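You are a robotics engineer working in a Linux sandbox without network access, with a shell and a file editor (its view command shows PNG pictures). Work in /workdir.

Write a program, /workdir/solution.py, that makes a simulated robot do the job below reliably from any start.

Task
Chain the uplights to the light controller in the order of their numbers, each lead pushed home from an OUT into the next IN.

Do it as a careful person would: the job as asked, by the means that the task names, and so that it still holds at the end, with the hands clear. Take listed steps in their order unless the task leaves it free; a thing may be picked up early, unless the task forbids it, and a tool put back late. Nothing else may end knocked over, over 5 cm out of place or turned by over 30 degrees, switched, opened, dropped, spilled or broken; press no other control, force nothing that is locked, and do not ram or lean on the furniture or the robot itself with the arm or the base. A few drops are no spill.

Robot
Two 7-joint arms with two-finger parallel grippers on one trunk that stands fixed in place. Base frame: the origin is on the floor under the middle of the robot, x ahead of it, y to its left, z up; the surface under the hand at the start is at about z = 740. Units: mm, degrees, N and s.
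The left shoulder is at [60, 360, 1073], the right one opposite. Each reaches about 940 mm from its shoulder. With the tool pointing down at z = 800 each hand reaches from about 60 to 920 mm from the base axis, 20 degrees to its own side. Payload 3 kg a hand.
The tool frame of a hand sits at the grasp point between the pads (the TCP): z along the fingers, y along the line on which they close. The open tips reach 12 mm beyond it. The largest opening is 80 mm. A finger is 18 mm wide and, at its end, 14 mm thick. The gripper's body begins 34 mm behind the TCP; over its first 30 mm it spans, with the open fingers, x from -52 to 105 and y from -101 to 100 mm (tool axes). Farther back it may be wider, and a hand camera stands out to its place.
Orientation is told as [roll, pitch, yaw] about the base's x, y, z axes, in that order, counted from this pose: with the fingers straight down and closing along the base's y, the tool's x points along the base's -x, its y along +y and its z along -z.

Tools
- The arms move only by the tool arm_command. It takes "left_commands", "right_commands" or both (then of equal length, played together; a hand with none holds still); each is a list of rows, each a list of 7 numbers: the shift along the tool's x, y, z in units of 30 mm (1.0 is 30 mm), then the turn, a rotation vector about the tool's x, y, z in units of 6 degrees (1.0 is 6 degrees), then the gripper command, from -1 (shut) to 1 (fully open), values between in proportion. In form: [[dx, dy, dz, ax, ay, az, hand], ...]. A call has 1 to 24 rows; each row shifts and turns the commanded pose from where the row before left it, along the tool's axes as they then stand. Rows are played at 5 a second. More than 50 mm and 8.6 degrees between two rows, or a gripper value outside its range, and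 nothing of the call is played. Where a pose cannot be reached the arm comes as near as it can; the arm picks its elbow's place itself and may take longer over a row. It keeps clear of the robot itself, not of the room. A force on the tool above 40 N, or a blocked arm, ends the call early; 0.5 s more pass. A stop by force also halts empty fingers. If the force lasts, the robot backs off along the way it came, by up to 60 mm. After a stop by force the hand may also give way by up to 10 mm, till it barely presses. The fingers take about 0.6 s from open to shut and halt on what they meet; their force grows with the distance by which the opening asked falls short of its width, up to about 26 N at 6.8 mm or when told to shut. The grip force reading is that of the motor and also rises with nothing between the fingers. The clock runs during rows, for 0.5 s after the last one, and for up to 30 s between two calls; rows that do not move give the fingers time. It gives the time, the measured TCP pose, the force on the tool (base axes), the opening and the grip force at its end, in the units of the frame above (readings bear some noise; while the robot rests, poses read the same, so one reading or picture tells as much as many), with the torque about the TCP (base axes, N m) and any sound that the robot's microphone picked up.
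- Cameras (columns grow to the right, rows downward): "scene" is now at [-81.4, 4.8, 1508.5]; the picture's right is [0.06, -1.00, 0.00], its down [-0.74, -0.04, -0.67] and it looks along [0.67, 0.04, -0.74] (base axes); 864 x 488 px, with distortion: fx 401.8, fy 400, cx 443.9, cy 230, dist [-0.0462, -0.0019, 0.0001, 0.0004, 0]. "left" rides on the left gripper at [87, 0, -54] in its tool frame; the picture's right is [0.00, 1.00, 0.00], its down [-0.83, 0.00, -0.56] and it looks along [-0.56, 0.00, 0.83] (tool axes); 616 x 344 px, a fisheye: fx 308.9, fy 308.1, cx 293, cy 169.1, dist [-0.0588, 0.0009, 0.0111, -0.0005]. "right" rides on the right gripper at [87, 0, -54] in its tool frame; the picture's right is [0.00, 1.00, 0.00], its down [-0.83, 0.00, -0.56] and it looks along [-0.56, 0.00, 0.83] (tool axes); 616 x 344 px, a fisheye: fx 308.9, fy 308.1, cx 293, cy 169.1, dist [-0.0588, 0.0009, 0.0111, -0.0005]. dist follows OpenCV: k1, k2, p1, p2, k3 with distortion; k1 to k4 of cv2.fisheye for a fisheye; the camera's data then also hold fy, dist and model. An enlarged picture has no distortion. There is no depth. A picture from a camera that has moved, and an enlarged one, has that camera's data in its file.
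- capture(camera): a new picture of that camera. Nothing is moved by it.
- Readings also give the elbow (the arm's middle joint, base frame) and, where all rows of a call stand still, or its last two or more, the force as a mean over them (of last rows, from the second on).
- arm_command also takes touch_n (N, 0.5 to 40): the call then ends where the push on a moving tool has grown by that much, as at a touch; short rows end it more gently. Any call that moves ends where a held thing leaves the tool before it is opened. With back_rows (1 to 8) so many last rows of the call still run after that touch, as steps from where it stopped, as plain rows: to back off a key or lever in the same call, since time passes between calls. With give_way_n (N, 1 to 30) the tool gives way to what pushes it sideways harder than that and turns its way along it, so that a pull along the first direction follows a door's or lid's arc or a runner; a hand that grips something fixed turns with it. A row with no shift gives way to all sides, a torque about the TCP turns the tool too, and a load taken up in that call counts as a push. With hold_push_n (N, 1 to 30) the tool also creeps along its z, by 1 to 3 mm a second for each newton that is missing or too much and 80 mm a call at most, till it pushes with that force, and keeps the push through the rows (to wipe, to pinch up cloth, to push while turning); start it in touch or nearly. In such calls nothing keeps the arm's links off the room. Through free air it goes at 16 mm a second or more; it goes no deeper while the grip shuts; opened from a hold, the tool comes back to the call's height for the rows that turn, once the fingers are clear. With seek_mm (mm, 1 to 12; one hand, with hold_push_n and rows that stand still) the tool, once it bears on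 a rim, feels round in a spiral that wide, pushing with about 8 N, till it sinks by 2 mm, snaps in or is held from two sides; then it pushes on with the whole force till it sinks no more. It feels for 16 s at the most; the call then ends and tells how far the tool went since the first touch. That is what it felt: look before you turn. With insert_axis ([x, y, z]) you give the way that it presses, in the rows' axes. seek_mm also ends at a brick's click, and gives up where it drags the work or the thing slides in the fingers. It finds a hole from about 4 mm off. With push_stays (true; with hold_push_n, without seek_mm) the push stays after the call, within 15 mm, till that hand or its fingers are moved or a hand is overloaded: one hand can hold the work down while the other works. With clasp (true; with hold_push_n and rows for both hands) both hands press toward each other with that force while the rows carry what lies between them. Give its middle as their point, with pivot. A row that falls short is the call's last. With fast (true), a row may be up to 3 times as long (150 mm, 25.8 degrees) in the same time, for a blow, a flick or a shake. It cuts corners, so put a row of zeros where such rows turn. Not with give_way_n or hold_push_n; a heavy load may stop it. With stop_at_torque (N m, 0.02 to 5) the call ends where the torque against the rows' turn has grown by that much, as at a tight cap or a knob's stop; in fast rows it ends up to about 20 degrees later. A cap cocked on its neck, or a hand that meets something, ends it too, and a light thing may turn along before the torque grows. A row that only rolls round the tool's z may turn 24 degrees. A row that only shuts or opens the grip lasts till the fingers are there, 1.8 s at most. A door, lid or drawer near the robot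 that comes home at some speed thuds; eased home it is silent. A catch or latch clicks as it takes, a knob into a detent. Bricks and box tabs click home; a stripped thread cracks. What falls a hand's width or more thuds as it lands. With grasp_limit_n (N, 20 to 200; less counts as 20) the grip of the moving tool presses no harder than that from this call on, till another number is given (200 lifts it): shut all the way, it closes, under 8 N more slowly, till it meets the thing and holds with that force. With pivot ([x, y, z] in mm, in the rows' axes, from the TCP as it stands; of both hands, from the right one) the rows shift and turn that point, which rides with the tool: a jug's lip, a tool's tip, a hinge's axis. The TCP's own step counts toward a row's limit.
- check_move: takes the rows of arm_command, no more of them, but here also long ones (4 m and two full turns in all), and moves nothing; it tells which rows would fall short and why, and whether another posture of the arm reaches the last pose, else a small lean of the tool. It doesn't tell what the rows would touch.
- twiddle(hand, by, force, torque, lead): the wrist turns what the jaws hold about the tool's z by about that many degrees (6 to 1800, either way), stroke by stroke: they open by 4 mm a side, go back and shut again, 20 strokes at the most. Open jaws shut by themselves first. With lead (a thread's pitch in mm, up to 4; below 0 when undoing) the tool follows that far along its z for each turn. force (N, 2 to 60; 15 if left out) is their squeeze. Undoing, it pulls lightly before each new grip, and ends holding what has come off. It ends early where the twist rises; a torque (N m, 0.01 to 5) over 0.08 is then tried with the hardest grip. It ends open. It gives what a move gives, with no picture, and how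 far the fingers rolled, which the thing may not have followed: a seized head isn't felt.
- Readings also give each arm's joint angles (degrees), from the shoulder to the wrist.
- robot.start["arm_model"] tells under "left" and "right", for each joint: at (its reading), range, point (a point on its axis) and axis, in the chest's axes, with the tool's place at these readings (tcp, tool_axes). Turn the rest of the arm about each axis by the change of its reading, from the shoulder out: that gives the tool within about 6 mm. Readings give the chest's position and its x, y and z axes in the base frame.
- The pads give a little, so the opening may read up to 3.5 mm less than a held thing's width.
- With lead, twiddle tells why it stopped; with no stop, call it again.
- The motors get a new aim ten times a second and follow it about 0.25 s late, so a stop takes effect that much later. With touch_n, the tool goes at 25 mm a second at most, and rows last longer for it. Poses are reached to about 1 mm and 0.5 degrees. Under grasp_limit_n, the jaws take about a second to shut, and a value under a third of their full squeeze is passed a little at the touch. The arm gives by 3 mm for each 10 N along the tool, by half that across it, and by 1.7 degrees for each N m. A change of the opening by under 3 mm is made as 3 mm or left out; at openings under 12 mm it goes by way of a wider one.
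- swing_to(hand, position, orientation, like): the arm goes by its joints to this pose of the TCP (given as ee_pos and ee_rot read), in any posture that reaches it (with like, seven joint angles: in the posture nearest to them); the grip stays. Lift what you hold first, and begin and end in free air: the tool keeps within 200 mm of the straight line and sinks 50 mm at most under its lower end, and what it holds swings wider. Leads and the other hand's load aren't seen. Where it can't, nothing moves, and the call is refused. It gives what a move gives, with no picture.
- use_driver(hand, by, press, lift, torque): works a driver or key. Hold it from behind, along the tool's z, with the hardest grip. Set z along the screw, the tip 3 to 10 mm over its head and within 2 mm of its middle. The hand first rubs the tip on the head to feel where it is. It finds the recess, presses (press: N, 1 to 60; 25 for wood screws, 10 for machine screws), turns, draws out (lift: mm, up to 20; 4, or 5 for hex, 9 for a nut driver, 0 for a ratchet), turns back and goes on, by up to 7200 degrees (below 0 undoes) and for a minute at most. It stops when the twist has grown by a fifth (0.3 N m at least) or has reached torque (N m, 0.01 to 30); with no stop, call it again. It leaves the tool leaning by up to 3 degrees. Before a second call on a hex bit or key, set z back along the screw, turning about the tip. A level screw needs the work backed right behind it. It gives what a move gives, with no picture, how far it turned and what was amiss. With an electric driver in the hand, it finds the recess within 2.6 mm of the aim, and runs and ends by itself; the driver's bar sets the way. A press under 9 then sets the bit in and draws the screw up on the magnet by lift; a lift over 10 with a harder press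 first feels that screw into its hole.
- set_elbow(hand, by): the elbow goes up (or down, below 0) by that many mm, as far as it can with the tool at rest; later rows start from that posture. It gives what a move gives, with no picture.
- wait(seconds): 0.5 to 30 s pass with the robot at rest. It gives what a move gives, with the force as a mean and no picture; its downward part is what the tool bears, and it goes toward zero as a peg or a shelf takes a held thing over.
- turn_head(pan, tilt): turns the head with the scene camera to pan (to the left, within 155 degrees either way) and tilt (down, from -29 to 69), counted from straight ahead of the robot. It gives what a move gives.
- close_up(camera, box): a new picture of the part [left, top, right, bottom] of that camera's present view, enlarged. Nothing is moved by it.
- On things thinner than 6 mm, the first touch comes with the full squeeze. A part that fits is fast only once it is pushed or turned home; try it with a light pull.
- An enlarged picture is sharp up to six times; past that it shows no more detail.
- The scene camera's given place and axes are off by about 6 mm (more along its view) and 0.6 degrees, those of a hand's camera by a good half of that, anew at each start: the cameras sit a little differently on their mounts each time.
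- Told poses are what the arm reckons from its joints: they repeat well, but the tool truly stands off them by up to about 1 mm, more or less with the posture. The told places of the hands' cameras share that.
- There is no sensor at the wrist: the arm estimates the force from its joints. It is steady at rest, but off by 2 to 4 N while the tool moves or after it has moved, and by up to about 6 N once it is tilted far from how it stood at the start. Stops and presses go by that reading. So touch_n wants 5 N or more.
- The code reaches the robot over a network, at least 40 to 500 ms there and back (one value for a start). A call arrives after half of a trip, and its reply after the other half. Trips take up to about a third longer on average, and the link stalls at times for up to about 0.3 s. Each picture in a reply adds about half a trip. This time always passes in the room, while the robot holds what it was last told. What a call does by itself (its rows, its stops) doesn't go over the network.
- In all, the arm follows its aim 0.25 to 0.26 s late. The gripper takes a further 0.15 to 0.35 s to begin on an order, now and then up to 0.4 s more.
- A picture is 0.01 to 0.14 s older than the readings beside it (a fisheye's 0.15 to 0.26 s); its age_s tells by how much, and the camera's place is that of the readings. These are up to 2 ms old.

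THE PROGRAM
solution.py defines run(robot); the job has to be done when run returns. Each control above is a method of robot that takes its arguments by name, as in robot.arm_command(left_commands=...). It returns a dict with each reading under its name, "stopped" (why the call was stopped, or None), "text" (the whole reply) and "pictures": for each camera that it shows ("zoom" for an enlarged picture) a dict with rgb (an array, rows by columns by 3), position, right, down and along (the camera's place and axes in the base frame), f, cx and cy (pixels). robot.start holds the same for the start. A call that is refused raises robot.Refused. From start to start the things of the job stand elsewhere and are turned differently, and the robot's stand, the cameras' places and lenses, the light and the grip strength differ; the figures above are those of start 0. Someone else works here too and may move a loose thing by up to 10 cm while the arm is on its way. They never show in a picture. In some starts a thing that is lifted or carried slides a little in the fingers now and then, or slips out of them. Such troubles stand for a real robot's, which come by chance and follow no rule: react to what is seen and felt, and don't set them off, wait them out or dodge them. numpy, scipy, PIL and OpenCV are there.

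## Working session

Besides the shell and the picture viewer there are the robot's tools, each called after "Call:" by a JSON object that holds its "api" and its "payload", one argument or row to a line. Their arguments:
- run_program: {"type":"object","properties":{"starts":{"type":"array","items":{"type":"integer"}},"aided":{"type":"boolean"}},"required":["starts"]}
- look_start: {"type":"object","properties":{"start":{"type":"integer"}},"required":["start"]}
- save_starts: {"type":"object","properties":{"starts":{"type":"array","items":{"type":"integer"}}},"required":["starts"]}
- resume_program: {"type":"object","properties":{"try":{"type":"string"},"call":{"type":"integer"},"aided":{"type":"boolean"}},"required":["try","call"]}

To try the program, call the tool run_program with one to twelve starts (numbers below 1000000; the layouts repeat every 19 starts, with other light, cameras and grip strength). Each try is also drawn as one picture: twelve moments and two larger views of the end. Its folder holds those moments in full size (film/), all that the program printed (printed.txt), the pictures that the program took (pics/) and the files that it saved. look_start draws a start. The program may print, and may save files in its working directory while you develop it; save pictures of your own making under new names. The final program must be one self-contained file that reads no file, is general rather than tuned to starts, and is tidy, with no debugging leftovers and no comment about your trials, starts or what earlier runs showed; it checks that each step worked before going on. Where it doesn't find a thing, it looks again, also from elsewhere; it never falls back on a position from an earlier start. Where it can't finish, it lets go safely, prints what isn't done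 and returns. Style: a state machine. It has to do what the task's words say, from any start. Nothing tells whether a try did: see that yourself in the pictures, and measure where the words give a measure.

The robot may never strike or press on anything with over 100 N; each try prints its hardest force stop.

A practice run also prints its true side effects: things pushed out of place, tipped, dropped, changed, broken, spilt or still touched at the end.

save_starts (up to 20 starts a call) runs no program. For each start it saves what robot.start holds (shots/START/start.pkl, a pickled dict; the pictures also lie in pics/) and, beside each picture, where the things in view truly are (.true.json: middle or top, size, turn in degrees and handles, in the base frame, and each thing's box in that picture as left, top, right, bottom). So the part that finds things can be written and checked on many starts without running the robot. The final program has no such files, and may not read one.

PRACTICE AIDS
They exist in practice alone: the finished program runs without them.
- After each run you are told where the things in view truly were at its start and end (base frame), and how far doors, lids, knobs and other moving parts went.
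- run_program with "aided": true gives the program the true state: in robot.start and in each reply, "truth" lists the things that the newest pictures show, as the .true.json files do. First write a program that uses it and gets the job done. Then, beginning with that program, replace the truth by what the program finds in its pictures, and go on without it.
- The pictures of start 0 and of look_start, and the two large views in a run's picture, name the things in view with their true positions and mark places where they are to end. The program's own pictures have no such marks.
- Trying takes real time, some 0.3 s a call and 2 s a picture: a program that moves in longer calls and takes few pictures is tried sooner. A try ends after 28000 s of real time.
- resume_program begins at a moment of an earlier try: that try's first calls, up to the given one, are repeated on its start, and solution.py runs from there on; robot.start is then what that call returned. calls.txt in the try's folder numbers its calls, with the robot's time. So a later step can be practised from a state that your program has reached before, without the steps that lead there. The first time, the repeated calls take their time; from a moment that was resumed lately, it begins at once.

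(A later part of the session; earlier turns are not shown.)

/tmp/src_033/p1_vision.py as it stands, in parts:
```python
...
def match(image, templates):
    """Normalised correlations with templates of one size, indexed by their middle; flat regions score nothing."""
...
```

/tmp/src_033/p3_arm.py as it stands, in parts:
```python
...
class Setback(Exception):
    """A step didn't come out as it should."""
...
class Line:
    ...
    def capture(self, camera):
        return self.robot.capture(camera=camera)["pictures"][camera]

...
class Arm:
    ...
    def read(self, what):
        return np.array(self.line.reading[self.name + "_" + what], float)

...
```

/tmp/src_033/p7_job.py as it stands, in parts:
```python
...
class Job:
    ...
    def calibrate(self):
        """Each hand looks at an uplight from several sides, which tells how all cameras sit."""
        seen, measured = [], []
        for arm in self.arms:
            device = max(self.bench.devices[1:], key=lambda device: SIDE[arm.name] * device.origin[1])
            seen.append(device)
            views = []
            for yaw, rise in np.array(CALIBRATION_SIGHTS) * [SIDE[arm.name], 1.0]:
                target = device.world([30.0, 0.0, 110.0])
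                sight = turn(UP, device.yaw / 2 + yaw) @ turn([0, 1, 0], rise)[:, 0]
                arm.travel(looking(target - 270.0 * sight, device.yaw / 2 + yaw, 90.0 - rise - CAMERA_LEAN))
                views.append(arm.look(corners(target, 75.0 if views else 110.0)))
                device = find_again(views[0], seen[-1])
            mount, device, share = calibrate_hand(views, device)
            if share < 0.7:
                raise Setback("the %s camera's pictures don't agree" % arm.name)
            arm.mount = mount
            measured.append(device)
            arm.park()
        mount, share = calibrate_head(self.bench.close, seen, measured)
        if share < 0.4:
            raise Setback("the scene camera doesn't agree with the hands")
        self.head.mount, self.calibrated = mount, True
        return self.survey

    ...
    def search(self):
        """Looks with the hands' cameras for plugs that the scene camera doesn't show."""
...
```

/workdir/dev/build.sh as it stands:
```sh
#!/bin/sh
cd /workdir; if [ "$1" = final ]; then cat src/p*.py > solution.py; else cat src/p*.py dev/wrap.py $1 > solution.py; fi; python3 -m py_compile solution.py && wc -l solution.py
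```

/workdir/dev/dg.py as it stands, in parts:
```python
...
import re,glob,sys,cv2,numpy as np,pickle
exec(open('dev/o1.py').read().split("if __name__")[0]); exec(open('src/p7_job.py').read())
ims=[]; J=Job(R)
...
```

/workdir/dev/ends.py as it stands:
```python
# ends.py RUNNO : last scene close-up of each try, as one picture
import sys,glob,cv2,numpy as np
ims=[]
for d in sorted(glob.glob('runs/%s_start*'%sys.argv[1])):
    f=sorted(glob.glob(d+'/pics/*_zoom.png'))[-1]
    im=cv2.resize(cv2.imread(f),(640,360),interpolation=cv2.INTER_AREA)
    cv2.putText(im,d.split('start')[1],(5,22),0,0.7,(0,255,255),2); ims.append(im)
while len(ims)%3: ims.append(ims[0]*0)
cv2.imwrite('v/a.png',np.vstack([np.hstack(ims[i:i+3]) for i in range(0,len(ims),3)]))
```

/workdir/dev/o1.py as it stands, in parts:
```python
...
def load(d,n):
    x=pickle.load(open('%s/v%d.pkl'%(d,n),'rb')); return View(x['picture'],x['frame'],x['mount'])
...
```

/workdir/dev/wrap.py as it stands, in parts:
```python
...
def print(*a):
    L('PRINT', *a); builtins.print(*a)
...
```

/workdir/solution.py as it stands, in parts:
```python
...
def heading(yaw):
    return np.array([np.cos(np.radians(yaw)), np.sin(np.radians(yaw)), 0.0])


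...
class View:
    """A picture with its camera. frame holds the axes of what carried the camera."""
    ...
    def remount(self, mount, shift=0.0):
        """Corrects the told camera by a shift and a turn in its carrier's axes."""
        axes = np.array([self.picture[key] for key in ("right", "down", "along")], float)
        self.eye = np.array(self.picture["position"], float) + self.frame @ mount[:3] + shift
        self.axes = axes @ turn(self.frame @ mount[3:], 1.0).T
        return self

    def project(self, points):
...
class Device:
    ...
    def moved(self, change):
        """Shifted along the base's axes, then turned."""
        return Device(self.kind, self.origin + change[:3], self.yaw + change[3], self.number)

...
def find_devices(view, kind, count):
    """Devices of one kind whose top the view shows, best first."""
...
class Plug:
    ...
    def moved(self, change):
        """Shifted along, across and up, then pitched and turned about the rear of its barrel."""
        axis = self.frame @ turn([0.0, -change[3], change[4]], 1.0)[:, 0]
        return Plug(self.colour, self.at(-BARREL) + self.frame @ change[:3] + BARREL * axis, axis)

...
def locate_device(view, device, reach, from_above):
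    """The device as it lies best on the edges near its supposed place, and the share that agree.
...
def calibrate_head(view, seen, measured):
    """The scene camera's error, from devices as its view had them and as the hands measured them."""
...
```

View /workdir/v/a.png

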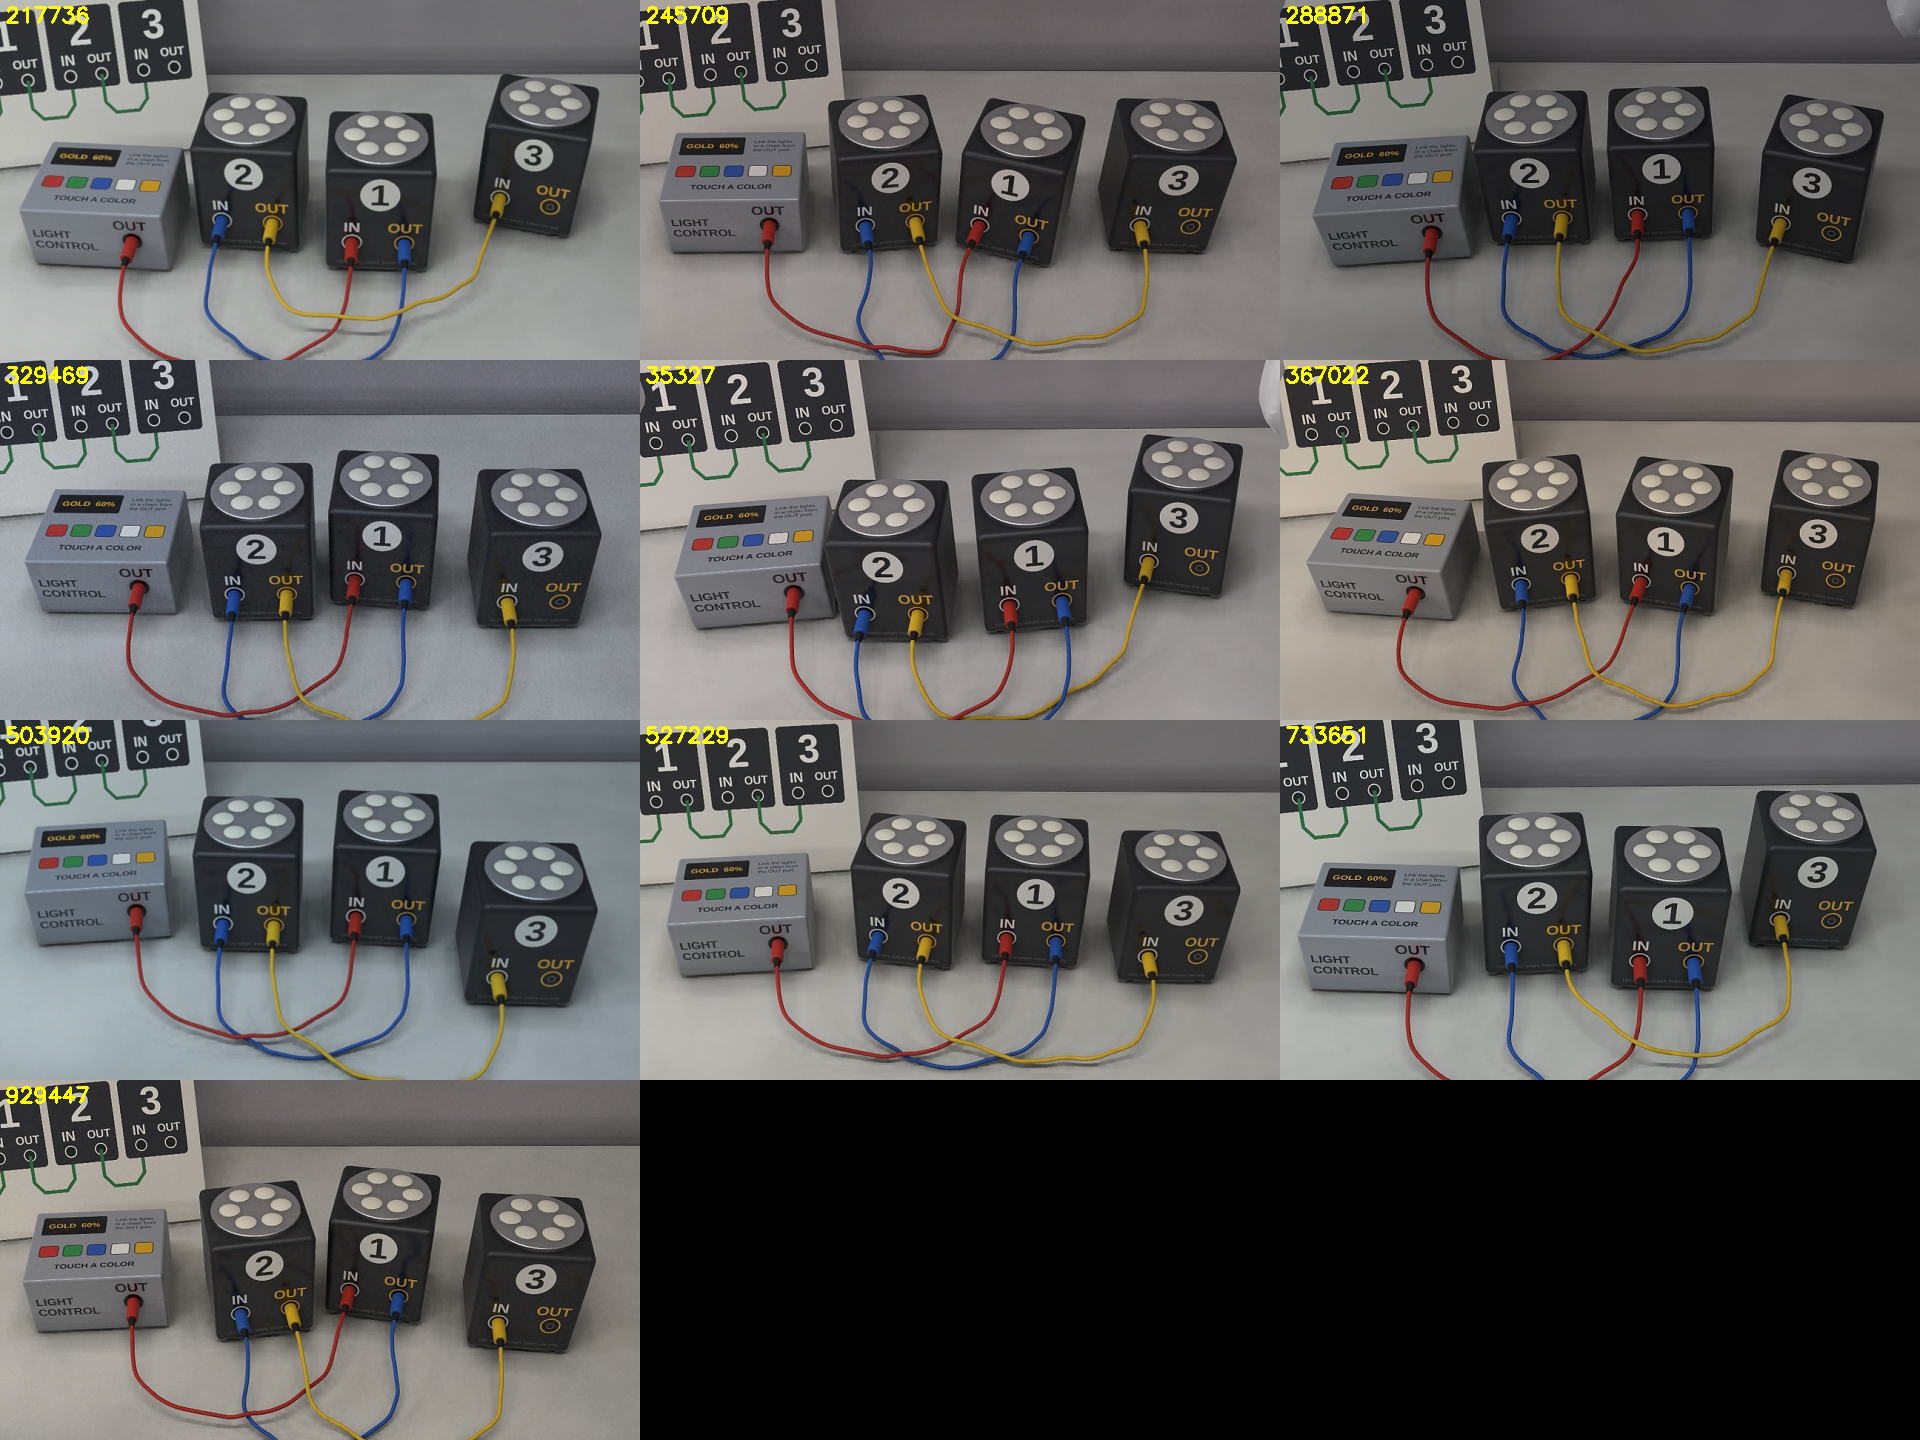

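```bash
cd /workdir && grep -h calibrate_head runs/02[4578]_*/log.txt runs/032_*/log.txt | awk '{print $NF}' | sort -n | uniq -c | tr '\n' ' '; echo; grep -h calibrate_hand runs/02[578]_*/log.txt runs/032_*/log.txt | sed -E 's/ err.*//; s/ score.*//' | awk '{print $NF}' | sort -n | uniq -c | tr '\n' ' '; echo; python3 - <<'E'
import glob,re
for f in sorted(glob.glob('runs/02[4578]_*/log.txt')+glob.glob('runs/032_*/log.txt')):
    L=open(f).read().splitlines(); dev=None
    for i,l in enumerate(L):
        if l.startswith('   devices'): dev=l
        m=re.match(r"\s+nudge for \((\d), '(\w+)'\) (\d) \[(.*?)\] \[(.*?)\] moved (\S+) to \[(.*?)\] (\S+)",l)
        if m:
            n=m[3]; g=lambda s: re.search(n+r':\[(.*?)\] (\S+)',s).groups()
            j=next(k for k in range(i,len(L)) if L[k].startswith('   devices'))
            st=[re.sub(r'.*row (\d+).*(limit|asked).*',r'\1\2',x) for x in L[i:j] if x.startswith('   ! arm')]
            print(f[5:-8],m[1],m[2],'U'+n,'shift',m[5].split()[:2],'before',g(dev),'plan',m[7].split()[:2],m[8],'got',g(L[j]),st)
E
```

```text
      1 0.73       1 0.75       1 0.76       2 0.78       1 0.81       1 0.84       1 0.85       1 0.86       4 0.87       1 0.88       4 0.89       1 0.90       1 0.91       1 0.93       1 0.95       3 0.96       3 0.97       2 0.98      10 0.99      17 1.00 
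      1 0.90       1 0.92       2 0.93       1 0.94      12 0.95      26 0.96      29 0.97      17 0.98       3 0.99 
024_start23 2 OUT U1 shift ['13.1', '-7.3'] before ('710, -143', '-9.1') plan ['719.4', '-149.7'] -4.22 got ('715, -152', '-3.2') []
025_start24 1 IN U2 shift ['28.0', '1.2'] before ('706, 33', '2.5') plan ['728.9', '33.9'] 9.22 got ('715, 25', '8.8') ['11asked']
025_start24 1 IN U2 shift ['14.8', '2.3'] before ('715, 25', '8.8') plan ['727.6', '27.0'] 12.28 got ('723, 20', '13.8') []
025_start40 1 OUT U3 shift ['38.9', '-15.9'] before ('664, -272', '-2.3') plan ['691.4', '-288.9'] 11.86 got ('684, -296', '15.5') []
025_start42 2 OUT U1 shift ['14.7', '2.9'] before ('710, -143', '-8.9') plan ['721.0', '-139.3'] -13.73 got ('717, -135', '-15.2') []
025_start44 3 IN U3 shift ['30.6', '-28.8'] before ('775, -116', '-23.2') plan ['795.0', '-142.1'] -9.13 got ('779, -131', '-15.1') ['13asked']
025_start44 3 IN U3 shift ['22.9', '-16.1'] before ('779, -131', '-15.1') plan ['795.0', '-145.5'] -5.84 got ('784, -143', '-7.6') ['13asked']
025_start72 2 OUT U1 shift ['13.8', '5.8'] before ('751, -68', '2.9') plan ['760.8', '-62.7'] -1.92 got ('756, -60', '-2.9') []
025_start72 3 IN U3 shift ['19.9', '-19.7'] before ('827, -231', '-24.8') plan ['840.2', '-248.5'] -15.60 got ('833, -251', '-13.4') []
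027_start43 1 IN U2 shift ['28.0', '1.2'] before ('707, 33', '2.5') plan ['729.5', '33.3'] 9.15 got ('718, 26', '8.8') ['13limit']
027_start43 1 IN U2 shift ['14.7', '-2.9'] before ('718, 26', '8.8') plan ['729.1', '22.2'] 13.67 got ('726, 19', '14.6') ['11asked']
027_start61 2 OUT U1 shift ['13.2', '-7.1'] before ('709, -144', '-8.4') plan ['718.9', '-150.3'] -3.51 got ('714, -153', '-2.3') []
027_start63 3 IN U3 shift ['30.5', '-28.9'] before ('774, -116', '-23.5') plan ['793.8', '-142.2'] -9.36 got ('776, -126', '-17.8') ['11asked']
027_start63 3 IN U3 shift ['22.1', '-17.1'] before ('776, -126', '-17.8') plan ['791.1', '-141.9'] -8.52 got ('784, -143', '-7.7') ['15asked']
027_start91 2 OUT U1 shift ['13.8', '5.9'] before ('750, -67', '3.0') plan ['760.3', '-61.0'] -1.81 got ('755, -59', '-2.4') []
027_start91 3 IN U3 shift ['19.9', '-19.7'] before ('828, -232', '-24.7') plan ['841.2', '-248.7'] -15.50 got ('835, -253', '-12.6') ['15asked']
028_start15 2 OUT U1 shift ['13.8', '5.8'] before ('751, -68', '2.8') plan ['760.8', '-61.8'] -2.07 got ('756, -59', '-3.1') []
028_start15 3 IN U3 shift ['19.8', '-19.8'] before ('827, -231', '-25.0') plan ['839.8', '-248.2'] -15.76 got ('831, -248', '-15.2') ['14asked']
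028_start4 2 OUT U1 shift ['14.7', '2.9'] before ('709, -143', '-8.8') plan ['720.3', '-139.6'] -13.63 got ('715, -137', '-14.3') []
028_start6 3 IN U3 shift ['30.6', '-28.8'] before ('775, -115', '-23.2') plan ['794.5', '-141.1'] -9.10 got ('778, -130', '-14.9') ['13limit']
028_start6 3 IN U3 shift ['23.0', '-16.0'] before ('778, -130', '-14.9') plan ['794.1', '-144.3'] -5.68 got ('782, -141', '-8.0') ['12asked']
032_start129 2 OUT U1 shift ['13.8', '5.8'] before ('749, -68', '2.9') plan ['759.1', '-62.1'] -1.97 got ('753, -61', '-1.8') []
032_start129 3 IN U3 shift ['19.8', '-19.8'] before ('826, -233', '-25.0') plan ['839.2', '-250.0'] -15.72 got ('831, -253', '-13.1') []
032_start137 2 OUT U1 shift ['13.2', '-7.2'] before ('709, -142', '-8.6') plan ['718.9', '-149.0'] -3.78 got ('714, -151', '-2.8') []
```

```bash
cd /workdir && cat > dev/hc.py <<'E'
# head calibration when one of the two uplights was moved between the scene picture and the hand's pictures
import glob,pickle,re,numpy as np
from multiprocessing import Pool
exec(open('solution.py').read())
def one(d):
    L=open(d+'/log.txt').read()
    v=pickle.load(open(d+'/v2.pkl','rb')); view=View(v['picture'],v['frame'],v['mount'])
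    w=pickle.load(open(d+'/v1.pkl','rb')); wide=View(w['picture'],w['frame'],w['mount'])
    ups=[locate_device(view,x,8.0,True)[0] for x in find_devices(wide,'uplight',3)]
    seen=[max(ups,key=lambda x:s*x.origin[1]) for s in (1,-1)]
    meas=[]
    for s,m in zip(seen,re.findall(r'calibrate_hand \[.*?\] \[(.*?)\] (\S+)',L)):
        o=np.array(list(map(float,m[0].split()))); x=s.moved([0,0,0,float(m[1])-s.yaw]); meas.append(x.moved([*(o-x.origin),0.0]))
    good,sh=calibrate_head(view,seen,meas); out=[(0,sh,0.0)]
    P=np.array([[700.,250,790],[700,-250,790],[550,0,747]]); rng=np.random.default_rng(1)
    for dist in (8,15,30,60,100):
        for k in range(3):
            m=list(meas); i=rng.integers(2); m[i]=m[i].moved([*(dist*heading(rng.uniform(0,360))),0.0])
            mount,sh=calibrate_head(view,seen,m)
            err=np.abs(view.remount(mount).project(P)-view.remount(good).project(P)).max()/np.linalg.norm(view.project(P[:1])-view.project(P[:1]+[0,1,0]))
            out.append((dist,sh,err))
    return out
with Pool(4) as p: R=np.array(sum(p.map(one,sorted(glob.glob('runs/032_*'))),[]))
for dist in (0,8,15,30,60,100):
    r=R[R[:,0]==dist]
    print(dist,'share',np.percentile(r[:,1],[0,50,100]).round(2),*[(t,int((r[:,1]>=t).sum()),round(float(r[r[:,1]>=t,2].max(initial=0)),1)) for t in (0.4,0.6,0.65)])
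E
timeout 550 python3 dev/hc.py
```

```text
0 share [0.77 0.98 1.  ] (0.4, 12, 0.0) (0.6, 12, 0.0) (0.65, 12, 0.0)
8 share [0.08 0.17 0.83] (0.4, 17, 9.4) (0.6, 10, 8.3) (0.65, 7, 8.3)
15 share [0.07 0.19 0.56] (0.4, 14, 15.8) (0.6, 0, 0.0) (0.65, 0, 0.0)
30 share [0.09 0.19 0.44] (0.4, 1, 22.0) (0.6, 0, 0.0) (0.65, 0, 0.0)
60 share [0.09 0.18 0.23] (0.4, 0, 0.0) (0.6, 0, 0.0) (0.65, 0, 0.0)
100 share [0.07 0.1  0.15] (0.4, 0, 0.0) (0.6, 0, 0.0) (0.65, 0, 0.0)
```

```bash
cd /workdir && python3 - <<'E'
p='src/p7_job.py'; s=open(p).read()
a='''        if share < 0.4:
            raise Setback("the scene camera doesn't agree with the hands")'''
assert s.count(a)==1
open(p,'w').write(s.replace(a,a.replace('0.4','0.6')))
E
dev/build.sh final && diff -r /tmp/src_033 src; rm -rf /tmp/src_034 && cp -r src /tmp/src_034; python3 -c "
print([s%19 for s in [108576,191789,788436,787842,572901,176757,183670,21215,25620, 640309, 411222, 902501]])"
```

```text
1941 solution.py
diff -r /tmp/src_033/p7_job.py src/p7_job.py
73c73
<         if share < 0.4:
---
>         if share < 0.6:
[10, 3, 12, 7, 13, 0, 16, 11, 8, 9, 5, 1]
```

Call:
{"api": "run_program", "payload": {
  "starts": [108576,191789,788436,787842,572901,176757,183670,21215,25620,640309,411222,902501],
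  "aided": false
}}

```text
start 108576: the program ran to its end; ended at 470 s after 211 calls; force stops 0; side effects: none; picture: runs/034_start108576/film.png
truly, at the start (base frame, mm): red lead middle [431.0, 326.0, 742.0]; red plug middle [590.0, 366.0, 747.0], turned -116.0 degrees; red plug middle [500.0, 177.0, 747.0], turned -115.0 degrees; blue lead middle [499.0, 46.0, 743.0]; blue plug middle [640.0, 131.0, 747.0], turned -98.0 degrees; blue plug middle [609.0, -77.0, 747.0], turned -98.0 degrees; yellow lead middle [511.0, -302.0, 743.0]; yellow plug middle [549.0, -142.0, 747.0], turned -53.0 degrees; yellow plug middle [675.0, -310.0, 747.0], turned -53.0 degrees; uplight middle [802.0, -211.0, 819.0], turned -89.0 degrees; uplight middle [808.0, -61.0, 819.0], turned -98.0 degrees; light controller middle [786.0, 306.0, 785.0], turned -90.0 degrees; uplight middle [795.0, 96.0, 819.0], turned -95.0 degrees
truly, at the end (base frame, mm): red lead middle [612.0, 122.0, 769.0]; red plug middle [710.0, 261.0, 790.0], turned -90.0 degrees; red plug middle [742.0, -21.0, 790.0], turned -97.0 degrees; blue lead middle [609.0, 35.0, 764.0]; blue plug middle [728.0, 133.0, 790.0], turned -95.0 degrees; blue plug middle [734.0, -83.0, 790.0], turned -97.0 degrees; yellow lead middle [611.0, -54.0, 767.0]; yellow plug middle [723.0, 71.0, 790.0], turned -95.0 degrees; yellow plug middle [732.0, -182.0, 790.0], turned -89.0 degrees

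start 191789: the program ran to its end; ended at 451 s after 225 calls; force stops 0; side effects: none; picture: runs/034_start191789/film.png
truly, at the start (base frame, mm): red lead middle [544.0, 144.0, 744.0]; red plug middle [671.0, 248.0, 747.0], turned -90.0 degrees; red plug middle [670.0, 38.0, 747.0], turned -91.0 degrees; blue lead middle [536.0, 4.0, 743.0]; blue plug middle [670.0, 100.0, 747.0], turned -94.0 degrees; blue plug middle [655.0, -109.0, 747.0], turned -94.0 degrees; yellow lead middle [532.0, -330.0, 743.0]; yellow plug middle [626.0, -194.0, 747.0], turned -74.0 degrees; yellow plug middle [682.0, -396.0, 747.0], turned -74.0 degrees; uplight middle [809.0, -287.0, 819.0], turned -105.0 degrees; uplight middle [829.0, 36.0, 819.0], turned -100.0 degrees
truly, at the end (base frame, mm): red lead middle [647.0, 51.0, 767.0]; red plug middle [777.0, 175.0, 790.0], turned -84.0 degrees; red plug middle [756.0, -82.0, 790.0], turned -98.0 degrees; blue lead middle [636.0, -17.0, 763.0]; blue plug middle [765.0, 78.0, 790.0], turned -99.0 degrees; blue plug middle [746.0, -144.0, 790.0], turned -98.0 degrees; yellow lead middle [635.0, -91.0, 767.0]; yellow plug middle [755.0, 17.0, 790.0], turned -100.0 degrees; yellow plug middle [748.0, -238.0, 790.0], turned -105.0 degrees

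start 788436: the program ran to its end; ended at 481 s after 230 calls; force stops 0; side effects: none; picture: runs/034_start788436/film.png
truly, at the start (base frame, mm): red lead middle [491.0, 255.0, 743.0]; red plug middle [586.0, 389.0, 747.0], turned -75.0 degrees; red plug middle [640.0, 187.0, 747.0], turned -75.0 degrees; blue lead middle [549.0, 24.0, 743.0]; blue plug middle [665.0, 140.0, 747.0], turned -85.0 degrees; blue plug middle [685.0, -69.0, 747.0], turned -85.0 degrees; yellow lead middle [517.0, -211.0, 743.0]; yellow plug middle [669.0, -148.0, 747.0], turned -107.0 degrees; yellow plug middle [607.0, -349.0, 747.0], turned -107.0 degrees; light controller middle [822.0, 261.0, 785.0], turned -84.0 degrees; uplight middle [818.0, 77.0, 819.0], turned -91.0 degrees
truly, at the end (base frame, mm): red lead middle [643.0, 81.0, 769.0]; red plug middle [750.0, 207.0, 790.0], turned -84.0 degrees; red plug middle [778.0, -38.0, 790.0], turned -94.0 degrees; blue lead middle [637.0, 6.0, 763.0]; blue plug middle [749.0, 108.0, 790.0], turned -91.0 degrees; blue plug middle [772.0, -100.0, 790.0], turned -94.0 degrees; yellow lead middle [649.0, -86.0, 767.0]; yellow plug middle [748.0, 46.0, 790.0], turned -90.0 degrees; yellow plug middle [785.0, -201.0, 790.0], turned -86.0 degrees

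start 787842: the program ran to its end; ended at 509 s after 225 calls; force stops 0; side effects: none; picture: runs/034_start787842/film.png
truly, at the start (base frame, mm): red lead middle [361.0, 252.0, 739.0]; red plug middle [478.0, 366.0, 747.0], turned -85.0 degrees; red plug middle [495.0, 159.0, 747.0], turned -85.0 degrees; blue lead middle [469.0, 36.0, 743.0]; blue plug middle [595.0, 142.0, 747.0], turned -90.0 degrees; blue plug middle [596.0, -68.0, 747.0], turned -90.0 degrees; yellow lead middle [552.0, -280.0, 743.0]; yellow plug middle [706.0, -222.0, 747.0], turned -109.0 degrees; yellow plug middle [638.0, -420.0, 747.0], turned -109.0 degrees; light controller middle [736.0, 287.0, 785.0], turned -87.0 degrees; uplight middle [719.0, 93.0, 819.0], turned -82.0 degrees; uplight middle [718.0, -60.0, 819.0], turned -91.0 degrees; uplight middle [830.0, -214.0, 819.0], turned -82.0 degrees
truly, at the end (base frame, mm): red lead middle [538.0, 104.0, 770.0]; red plug middle [661.0, 237.0, 790.0], turned -87.0 degrees; red plug middle [650.0, -27.0, 790.0], turned -91.0 degrees; blue lead middle [522.0, 9.0, 762.0]; blue plug middle [646.0, 114.0, 790.0], turned -82.0 degrees; blue plug middle [647.0, -89.0, 790.0], turned -91.0 degrees; yellow lead middle [591.0, -102.0, 780.0]; yellow plug middle [756.0, -194.0, 790.0], turned 99.0 degrees; yellow plug middle [655.0, 52.0, 790.0], turned -82.0 degrees

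start 572901: the program ran to its end; ended at 544 s after 272 calls; force stops 1, the hardest at 40 N; side effects: none; picture: runs/034_start572901/film.png
truly, at the start (base frame, mm): red lead middle [426.0, 381.0, 741.0]; red plug middle [536.0, 502.0, 747.0], turned -82.0 degrees; red plug middle [565.0, 295.0, 747.0], turned -82.0 degrees; blue lead middle [508.0, 179.0, 743.0]; blue plug middle [664.0, 231.0, 747.0], turned -111.0 degrees; blue plug middle [588.0, 35.0, 747.0], turned -111.0 degrees; yellow lead middle [404.0, -23.0, 736.0]; yellow plug middle [521.0, 91.0, 748.0], turned -85.0 degrees; yellow plug middle [539.0, -116.0, 747.0], turned -85.0 degrees; uplight middle [812.0, -111.0, 819.0], turned -91.0 degrees; uplight middle [781.0, 37.0, 819.0], turned -88.0 degrees
truly, at the end (base frame, mm): red lead middle [599.0, 201.0, 765.0]; red plug middle [714.0, 338.0, 790.0], turned -89.0 degrees; red plug middle [710.0, 66.0, 790.0], turned -88.0 degrees; blue lead middle [607.0, 120.0, 763.0]; blue plug middle [743.0, 224.0, 790.0], turned -91.0 degrees; blue plug middle [712.0, 4.0, 790.0], turned -88.0 degrees; yellow lead middle [621.0, 45.0, 772.0]; yellow plug middle [742.0, 162.0, 790.0], turned -91.0 degrees; yellow plug middle [743.0, -79.0, 790.0], turned -91.0 degrees

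start 176757: the program ran to its end; ended at 541 s after 251 calls; force stops 0; side effects: none; picture: runs/034_start176757/film.png
truly, at the start (base frame, mm): red lead middle [510.0, 377.0, 743.0]; red plug middle [670.0, 415.0, 747.0], turned -116.0 degrees; red plug middle [577.0, 227.0, 747.0], turned -116.0 degrees; blue lead middle [432.0, -6.0, 743.0]; blue plug middle [507.0, 141.0, 747.0], turned -67.0 degrees; blue plug middle [589.0, -52.0, 747.0], turned -67.0 degrees; yellow lead middle [487.0, -342.0, 743.0]; yellow plug middle [567.0, -198.0, 747.0], turned -69.0 degrees; yellow plug middle [644.0, -393.0, 747.0], turned -69.0 degrees; uplight middle [691.0, -236.0, 819.0], turned -84.0 degrees; uplight middle [713.0, 92.0, 819.0], turned -83.0 degrees; uplight middle [718.0, -78.0, 819.0], turned -96.0 degrees; light controller middle [732.0, 290.0, 785.0], turned -90.0 degrees
truly, at the end (base frame, mm): red lead middle [539.0, 107.0, 772.0]; red plug middle [654.0, 245.0, 790.0], turned -90.0 degrees; red plug middle [652.0, -40.0, 790.0], turned -96.0 degrees; blue lead middle [518.0, 6.0, 763.0]; blue plug middle [639.0, 114.0, 790.0], turned -83.0 degrees; blue plug middle [645.0, -101.0, 790.0], turned -96.0 degrees; yellow lead middle [517.0, -84.0, 769.0]; yellow plug middle [647.0, 53.0, 790.0], turned -84.0 degrees; yellow plug middle [618.0, -212.0, 790.0], turned -85.0 degrees

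start 183670: the program ran to its end; ended at 458 s after 232 calls; force stops 0; side effects: none; picture: runs/034_start183670/film.png
truly, at the start (base frame, mm): red lead middle [460.0, 301.0, 743.0]; red plug middle [603.0, 381.0, 747.0], turned -101.0 degrees; red plug middle [564.0, 175.0, 747.0], turned -101.0 degrees; blue lead middle [488.0, -16.0, 743.0]; blue plug middle [603.0, 101.0, 747.0], turned -84.0 degrees; blue plug middle [625.0, -108.0, 747.0], turned -84.0 degrees; yellow lead middle [506.0, -385.0, 743.0]; yellow plug middle [576.0, -236.0, 747.0], turned -65.0 degrees; yellow plug middle [665.0, -426.0, 747.0], turned -65.0 degrees; light controller middle [771.0, 223.0, 785.0], turned -85.0 degrees; uplight middle [789.0, 47.0, 819.0], turned -83.0 degrees
truly, at the end (base frame, mm): red lead middle [587.0, 42.0, 768.0]; red plug middle [713.0, -81.0, 790.0], turned -88.0 degrees; red plug middle [699.0, 171.0, 790.0], turned 95.0 degrees; blue lead middle [592.0, -44.0, 764.0]; blue plug middle [716.0, 69.0, 790.0], turned -83.0 degrees; blue plug middle [714.0, -143.0, 790.0], turned -88.0 degrees; yellow lead middle [603.0, -129.0, 775.0]; yellow plug middle [723.0, 7.0, 790.0], turned -83.0 degrees; yellow plug middle [720.0, -262.0, 790.0], turned -92.0 degrees

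start 21215: the program ran to its end; ended at 501 s after 255 calls; force stops 0; side effects: none; picture: runs/034_start21215/film.png
truly, at the start (base frame, mm): red lead middle [465.0, 207.0, 741.0]; red plug middle [609.0, 285.0, 747.0], turned -101.0 degrees; red plug middle [570.0, 81.0, 748.0], turned -102.0 degrees; blue lead middle [534.0, 74.0, 743.0]; blue plug middle [673.0, 163.0, 747.0], turned -97.0 degrees; blue plug middle [647.0, -46.0, 747.0], turned -97.0 degrees; yellow lead middle [639.0, -363.0, 743.0]; yellow plug middle [725.0, -223.0, 747.0], turned -71.0 degrees; yellow plug middle [793.0, -422.0, 747.0], turned -71.0 degrees; uplight middle [842.0, 93.0, 819.0], turned -85.0 degrees
truly, at the end (base frame, mm): red lead middle [648.0, 113.0, 768.0]; red plug middle [755.0, 235.0, 790.0], turned -88.0 degrees; red plug middle [779.0, -22.0, 790.0], turned -104.0 degrees; blue lead middle [642.0, 29.0, 762.0]; blue plug middle [770.0, 118.0, 790.0], turned -85.0 degrees; blue plug middle [763.0, -82.0, 790.0], turned -104.0 degrees; yellow lead middle [683.0, -73.0, 776.0]; yellow plug middle [831.0, -196.0, 790.0], turned 80.0 degrees; yellow plug middle [776.0, 56.0, 790.0], turned -85.0 degrees

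start 25620: the program ran to its end; ended at 529 s after 256 calls; force stops 0; side effects: none; picture: runs/034_start25620/film.png
truly, at the start (base frame, mm): red lead middle [498.0, 282.0, 744.0]; red plug middle [566.0, 431.0, 747.0], turned -63.0 degrees; red plug middle [657.0, 247.0, 748.0], turned -65.0 degrees; blue lead middle [545.0, 111.0, 743.0]; blue plug middle [692.0, 188.0, 747.0], turned -102.0 degrees; blue plug middle [647.0, -17.0, 747.0], turned -102.0 degrees; yellow lead middle [513.0, -220.0, 743.0]; yellow plug middle [605.0, -83.0, 747.0], turned -73.0 degrees; yellow plug middle [665.0, -284.0, 747.0], turned -73.0 degrees; uplight middle [839.0, -196.0, 819.0], turned -107.0 degrees; light controller middle [832.0, 369.0, 785.0], turned -82.0 degrees
truly, at the end (base frame, mm): red lead middle [645.0, 171.0, 768.0]; red plug middle [762.0, 313.0, 790.0], turned -82.0 degrees; red plug middle [756.0, 27.0, 790.0], turned -98.0 degrees; blue lead middle [637.0, 88.0, 763.0]; blue plug middle [769.0, 189.0, 790.0], turned -92.0 degrees; blue plug middle [747.0, -34.0, 790.0], turned -98.0 degrees; yellow lead middle [656.0, -3.0, 771.0]; yellow plug middle [767.0, 127.0, 790.0], turned -92.0 degrees; yellow plug middle [781.0, -146.0, 790.0], turned -106.0 degrees

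start 640309: the program ran to its end; ended at 518 s after 236 calls; force stops 0; side effects: none; picture: runs/034_start640309/film.png
truly, at the start (base frame, mm): red lead middle [453.0, 321.0, 743.0]; red plug middle [594.0, 405.0, 747.0], turned -99.0 degrees; red plug middle [562.0, 198.0, 747.0], turned -99.0 degrees; blue lead middle [426.0, -5.0, 743.0]; blue plug middle [535.0, 117.0, 747.0], turned -82.0 degrees; blue plug middle [566.0, -90.0, 747.0], turned -81.0 degrees; yellow lead middle [440.0, -256.0, 743.0]; yellow plug middle [583.0, -174.0, 747.0], turned -100.0 degrees; yellow plug middle [547.0, -381.0, 747.0], turned -100.0 degrees; uplight middle [706.0, -220.0, 819.0], turned -90.0 degrees; uplight middle [741.0, -48.0, 819.0], turned -95.0 degrees; uplight middle [719.0, 101.0, 819.0], turned -90.0 degrees
truly, at the end (base frame, mm): red lead middle [549.0, 122.0, 771.0]; red plug middle [662.0, 247.0, 790.0], turned -91.0 degrees; red plug middle [674.0, -10.0, 790.0], turned -95.0 degrees; blue lead middle [534.0, 34.0, 763.0]; blue plug middle [648.0, 132.0, 790.0], turned -90.0 degrees; blue plug middle [668.0, -72.0, 790.0], turned -95.0 degrees; yellow lead middle [526.0, -58.0, 766.0]; yellow plug middle [649.0, 70.0, 790.0], turned -90.0 degrees; yellow plug middle [635.0, -189.0, 790.0], turned -90.0 degrees

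start 411222: the program ran to its end; ended at 502 s after 254 calls; force stops 1, the hardest at 40 N; side effects: none; picture: runs/034_start411222/film.png
truly, at the start (base frame, mm): red lead middle [454.0, 202.0, 743.0]; red plug middle [510.0, 356.0, 747.0], turned -60.0 degrees; red plug middle [615.0, 175.0, 747.0], turned -60.0 degrees; blue lead middle [451.0, -60.0, 743.0]; blue plug middle [548.0, 79.0, 747.0], turned -68.0 degrees; blue plug middle [594.0, -112.0, 747.0], turned -68.0 degrees; yellow lead middle [493.0, -252.0, 743.0]; yellow plug middle [642.0, -185.0, 747.0], turned -104.0 degrees; yellow plug middle [589.0, -386.0, 747.0], turned -106.0 degrees; uplight middle [770.0, 35.0, 819.0], turned -88.0 degrees; light controller middle [801.0, 236.0, 785.0], turned -86.0 degrees; uplight middle [749.0, -299.0, 819.0], turned -89.0 degrees
truly, at the end (base frame, mm): red lead middle [619.0, 55.0, 772.0]; red plug middle [727.0, 186.0, 790.0], turned -86.0 degrees; red plug middle [749.0, -82.0, 790.0], turned -101.0 degrees; blue lead middle [597.0, -58.0, 764.0]; blue plug middle [711.0, 41.0, 790.0], turned -73.0 degrees; blue plug middle [736.0, -143.0, 790.0], turned -102.0 degrees; yellow lead middle [585.0, -150.0, 767.0]; yellow plug middle [729.0, -18.0, 790.0], turned -73.0 degrees; yellow plug middle [679.0, -269.0, 790.0], turned -89.0 degrees

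start 902501: the program ran to its end; ended at 496 s after 257 calls; force stops 0; side effects: none; picture: runs/034_start902501/film.png
truly, at the start (base frame, mm): red lead middle [599.0, 282.0, 743.0]; red plug middle [753.0, 338.0, 747.0], turned -110.0 degrees; red plug middle [682.0, 141.0, 747.0], turned -110.0 degrees; blue lead middle [495.0, -200.0, 743.0]; blue plug middle [622.0, -95.0, 747.0], turned -90.0 degrees; blue plug middle [622.0, -305.0, 747.0], turned -90.0 degrees; yellow lead middle [410.0, -218.0, 738.0]; yellow plug middle [560.0, -153.0, 748.0], turned -106.0 degrees; yellow plug middle [502.0, -352.0, 747.0], turned -105.0 degrees; light controller middle [807.0, 195.0, 785.0], turned -89.0 degrees; uplight middle [803.0, 9.0, 819.0], turned -82.0 degrees
truly, at the end (base frame, mm): red lead middle [615.0, 22.0, 769.0]; red plug middle [731.0, 149.0, 790.0], turned -89.0 degrees; red plug middle [732.0, -107.0, 790.0], turned -109.0 degrees; blue lead middle [595.0, -52.0, 764.0]; blue plug middle [729.0, 31.0, 790.0], turned -83.0 degrees; blue plug middle [711.0, -165.0, 790.0], turned -109.0 degrees; yellow lead middle [617.0, -174.0, 778.0]; yellow plug middle [732.0, -306.0, 790.0], turned 87.0 degrees; yellow plug middle [737.0, -31.0, 790.0], turned -82.0 degrees
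```

```bash
cd /workdir; for d in runs/034_*; do [ -s $d/printed.txt ] && { echo $d; cat $d/printed.txt; }; cmp -s $d/solution.py solution.py || echo differs $d; done; python3 dev/ends.py 034; for r in 034_start572901; do python3 - $r <<'E'
import sys
L=[l.split() for l in open('runs/%s/calls.txt'%sys.argv[1])]
out=[];pt=0
for l in L:
    t=float(l[1]); k={'arm_command':'a','swing_to':'S','close_up':'Z','capture':'C','turn_head':'H'}.get(l[3],l[3])
    out.append(('[%s]'%l[0] if k=='Z' else '')+k+'%.1f'%(t-pt)); pt=t
print(' '.join(out[33:]))
E
done
```

```text
[34]Z0.3 [35]Z2.3 [36]Z3.2 S3.3 a1.1 [39]Z0.1 a2.9 a1.0 a1.7 a1.3 a1.7 a2.7 a2.2 a1.3 a2.7 a1.1 S2.5 [51]Z0.2 [52]Z2.6 S6.6 a1.0 [55]Z0.2 a3.3 a1.0 a0.9 a1.7 a1.3 a1.6 a1.3 a1.1 [64]Z0.1 a3.7 a1.1 a0.8 a3.0 a2.4 a2.3 a2.3 a2.2 a2.3 a2.3 a2.2 a2.3 a2.1 a2.3 a1.3 S3.4 [81]Z0.2 [82]Z2.5 S8.1 a1.0 [85]Z0.2 a3.3 a1.1 a0.9 a1.6 a1.3 a1.7 a2.2 a1.1 [94]Z0.2 a4.0 a1.0 a2.9 a2.4 a2.2 a2.3 a2.3 a2.4 a2.3 a2.3 a2.5 a1.9 a2.3 a1.1 S3.6 [110]Z0.2 [111]Z2.4 S6.4 a1.0 [114]Z0.2 a3.6 a1.0 a1.7 a1.2 a1.9 a2.4 a2.3 a1.2 a2.7 a1.3 S4.8 [126]Z0.2 [127]Z2.9 S8.1 a1.1 [130]Z0.2 a3.4 a1.0 a1.7 a1.3 a1.6 a1.9 a1.0 [138]Z0.2 a4.0 a1.4 a0.8 a3.0 a2.3 a2.3 a2.3 a2.3 a2.3 a2.5 a2.2 a1.7 a2.4 a1.0 S3.6 [154]Z0.2 [155]Z2.9 S6.3 a1.0 [158]Z0.2 a3.5 a1.1 a0.8 a1.7 a1.3 a1.6 a1.8 a1.1 [167]Z0.2 a4.2 a1.1 a3.0 a2.2 a2.4 a2.3 a2.5 a2.3 a2.3 a2.4 a2.3 a2.2 a2.2 a2.2 a1.1 S3.4 [184]Z0.2 [185]Z2.3 S7.0 a1.1 [188]Z0.2 a3.7 a1.1 a0.9 a1.7 a1.3 a1.8 a3.1 a1.1 [197]Z0.1 a5.5 a1.0 a0.9 a2.9 a2.3 a2.3 a2.2 a2.3 a2.3 a2.3 a2.2 a1.5 a2.2 a1.3 S2.7 [213]Z0.2 [214]Z2.7 S7.2 a1.1 [217]Z0.2 a3.5 a1.1 a0.8 a1.7 a1.5 a1.6 a2.6 a1.1 [226]Z0.1 a4.5 a1.1 a0.8 a2.6 a2.3 a2.2 a2.4 a2.2 a2.3 a2.2 a2.3 a2.2 a2.4 a2.3 a2.3 a2.3 a2.3 a2.3 a2.5 a2.2 a2.3 a2.3 a2.2 a2.0 a1.9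 a2.3 a1.0 S2.7 [255]Z0.2 [256]Z2.0 S5.7 a1.0 [259]Z0.2 a3.1 a1.1 a0.9 a1.7 a1.2 a2.4 a1.8 a2.3 a1.0 S3.3 [270]Z0.3 [271]Z2.1
```

View /workdir/v/a.png

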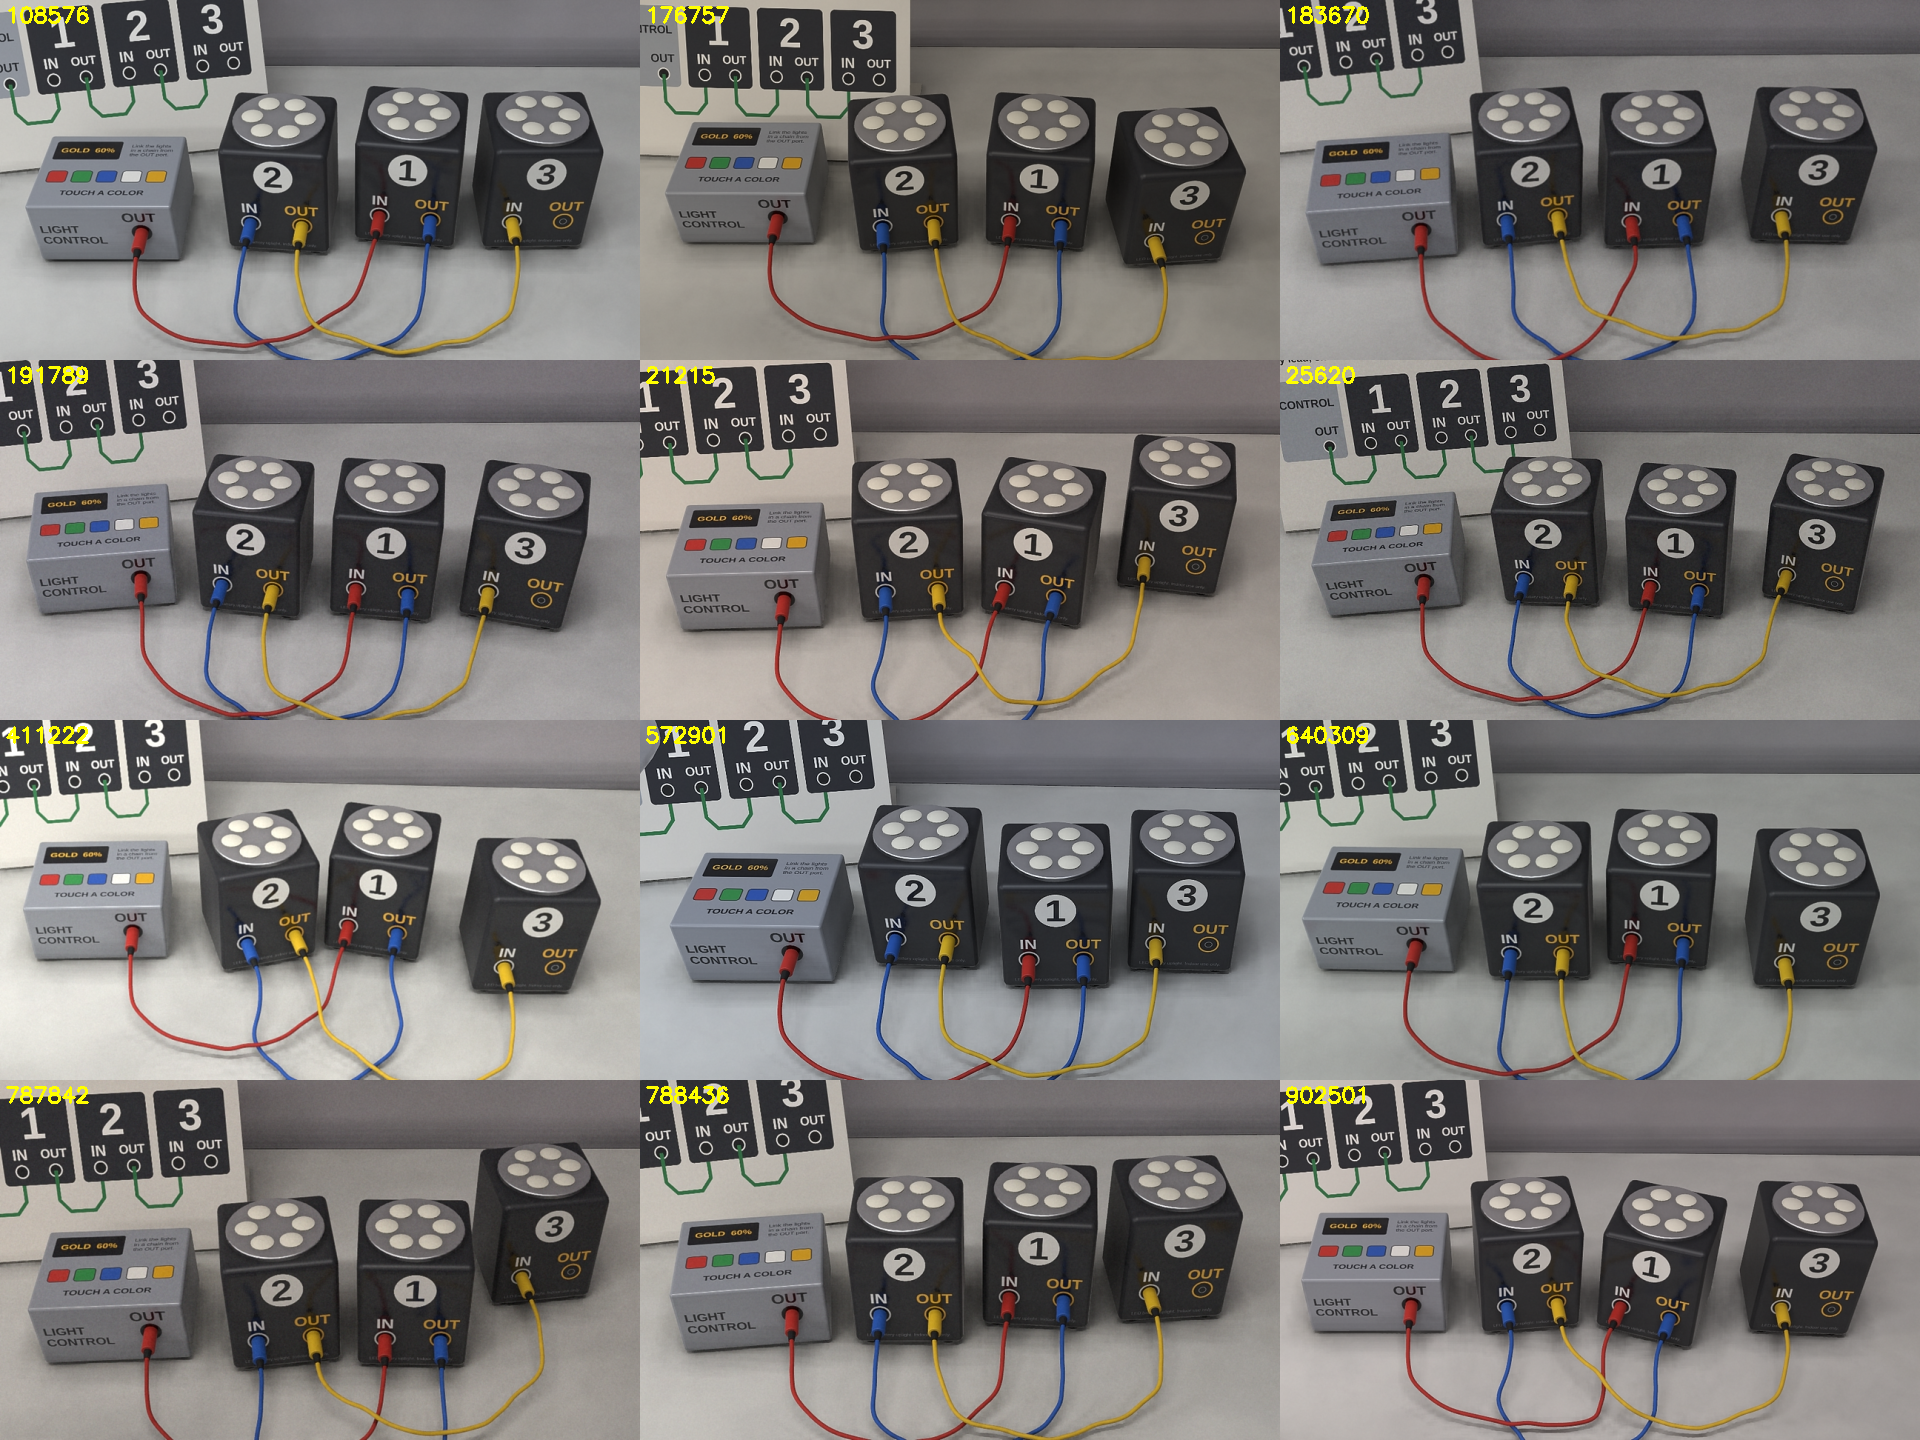

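```bash
cd /workdir && cp solution.py /tmp/final_034.py && cat > solution.py <<'E'
def run(robot):
    s = robot.start
    print("stopped:", s.get("stopped"), "| heard:", s.get("heard"))
    print({k: s[k] for k in ("right_ee_pos", "right_ee_rot", "right_ft_force", "right_opening")})
    for camera in ("right", "scene"):
        for a in robot.capture(camera=camera).get("truth", []):
            if "lead" not in a["name"]:
                print(camera, a["name"], a["centre"], a.get("yaw"), a.get("tilt"))
E
```

```text
(no output)
```

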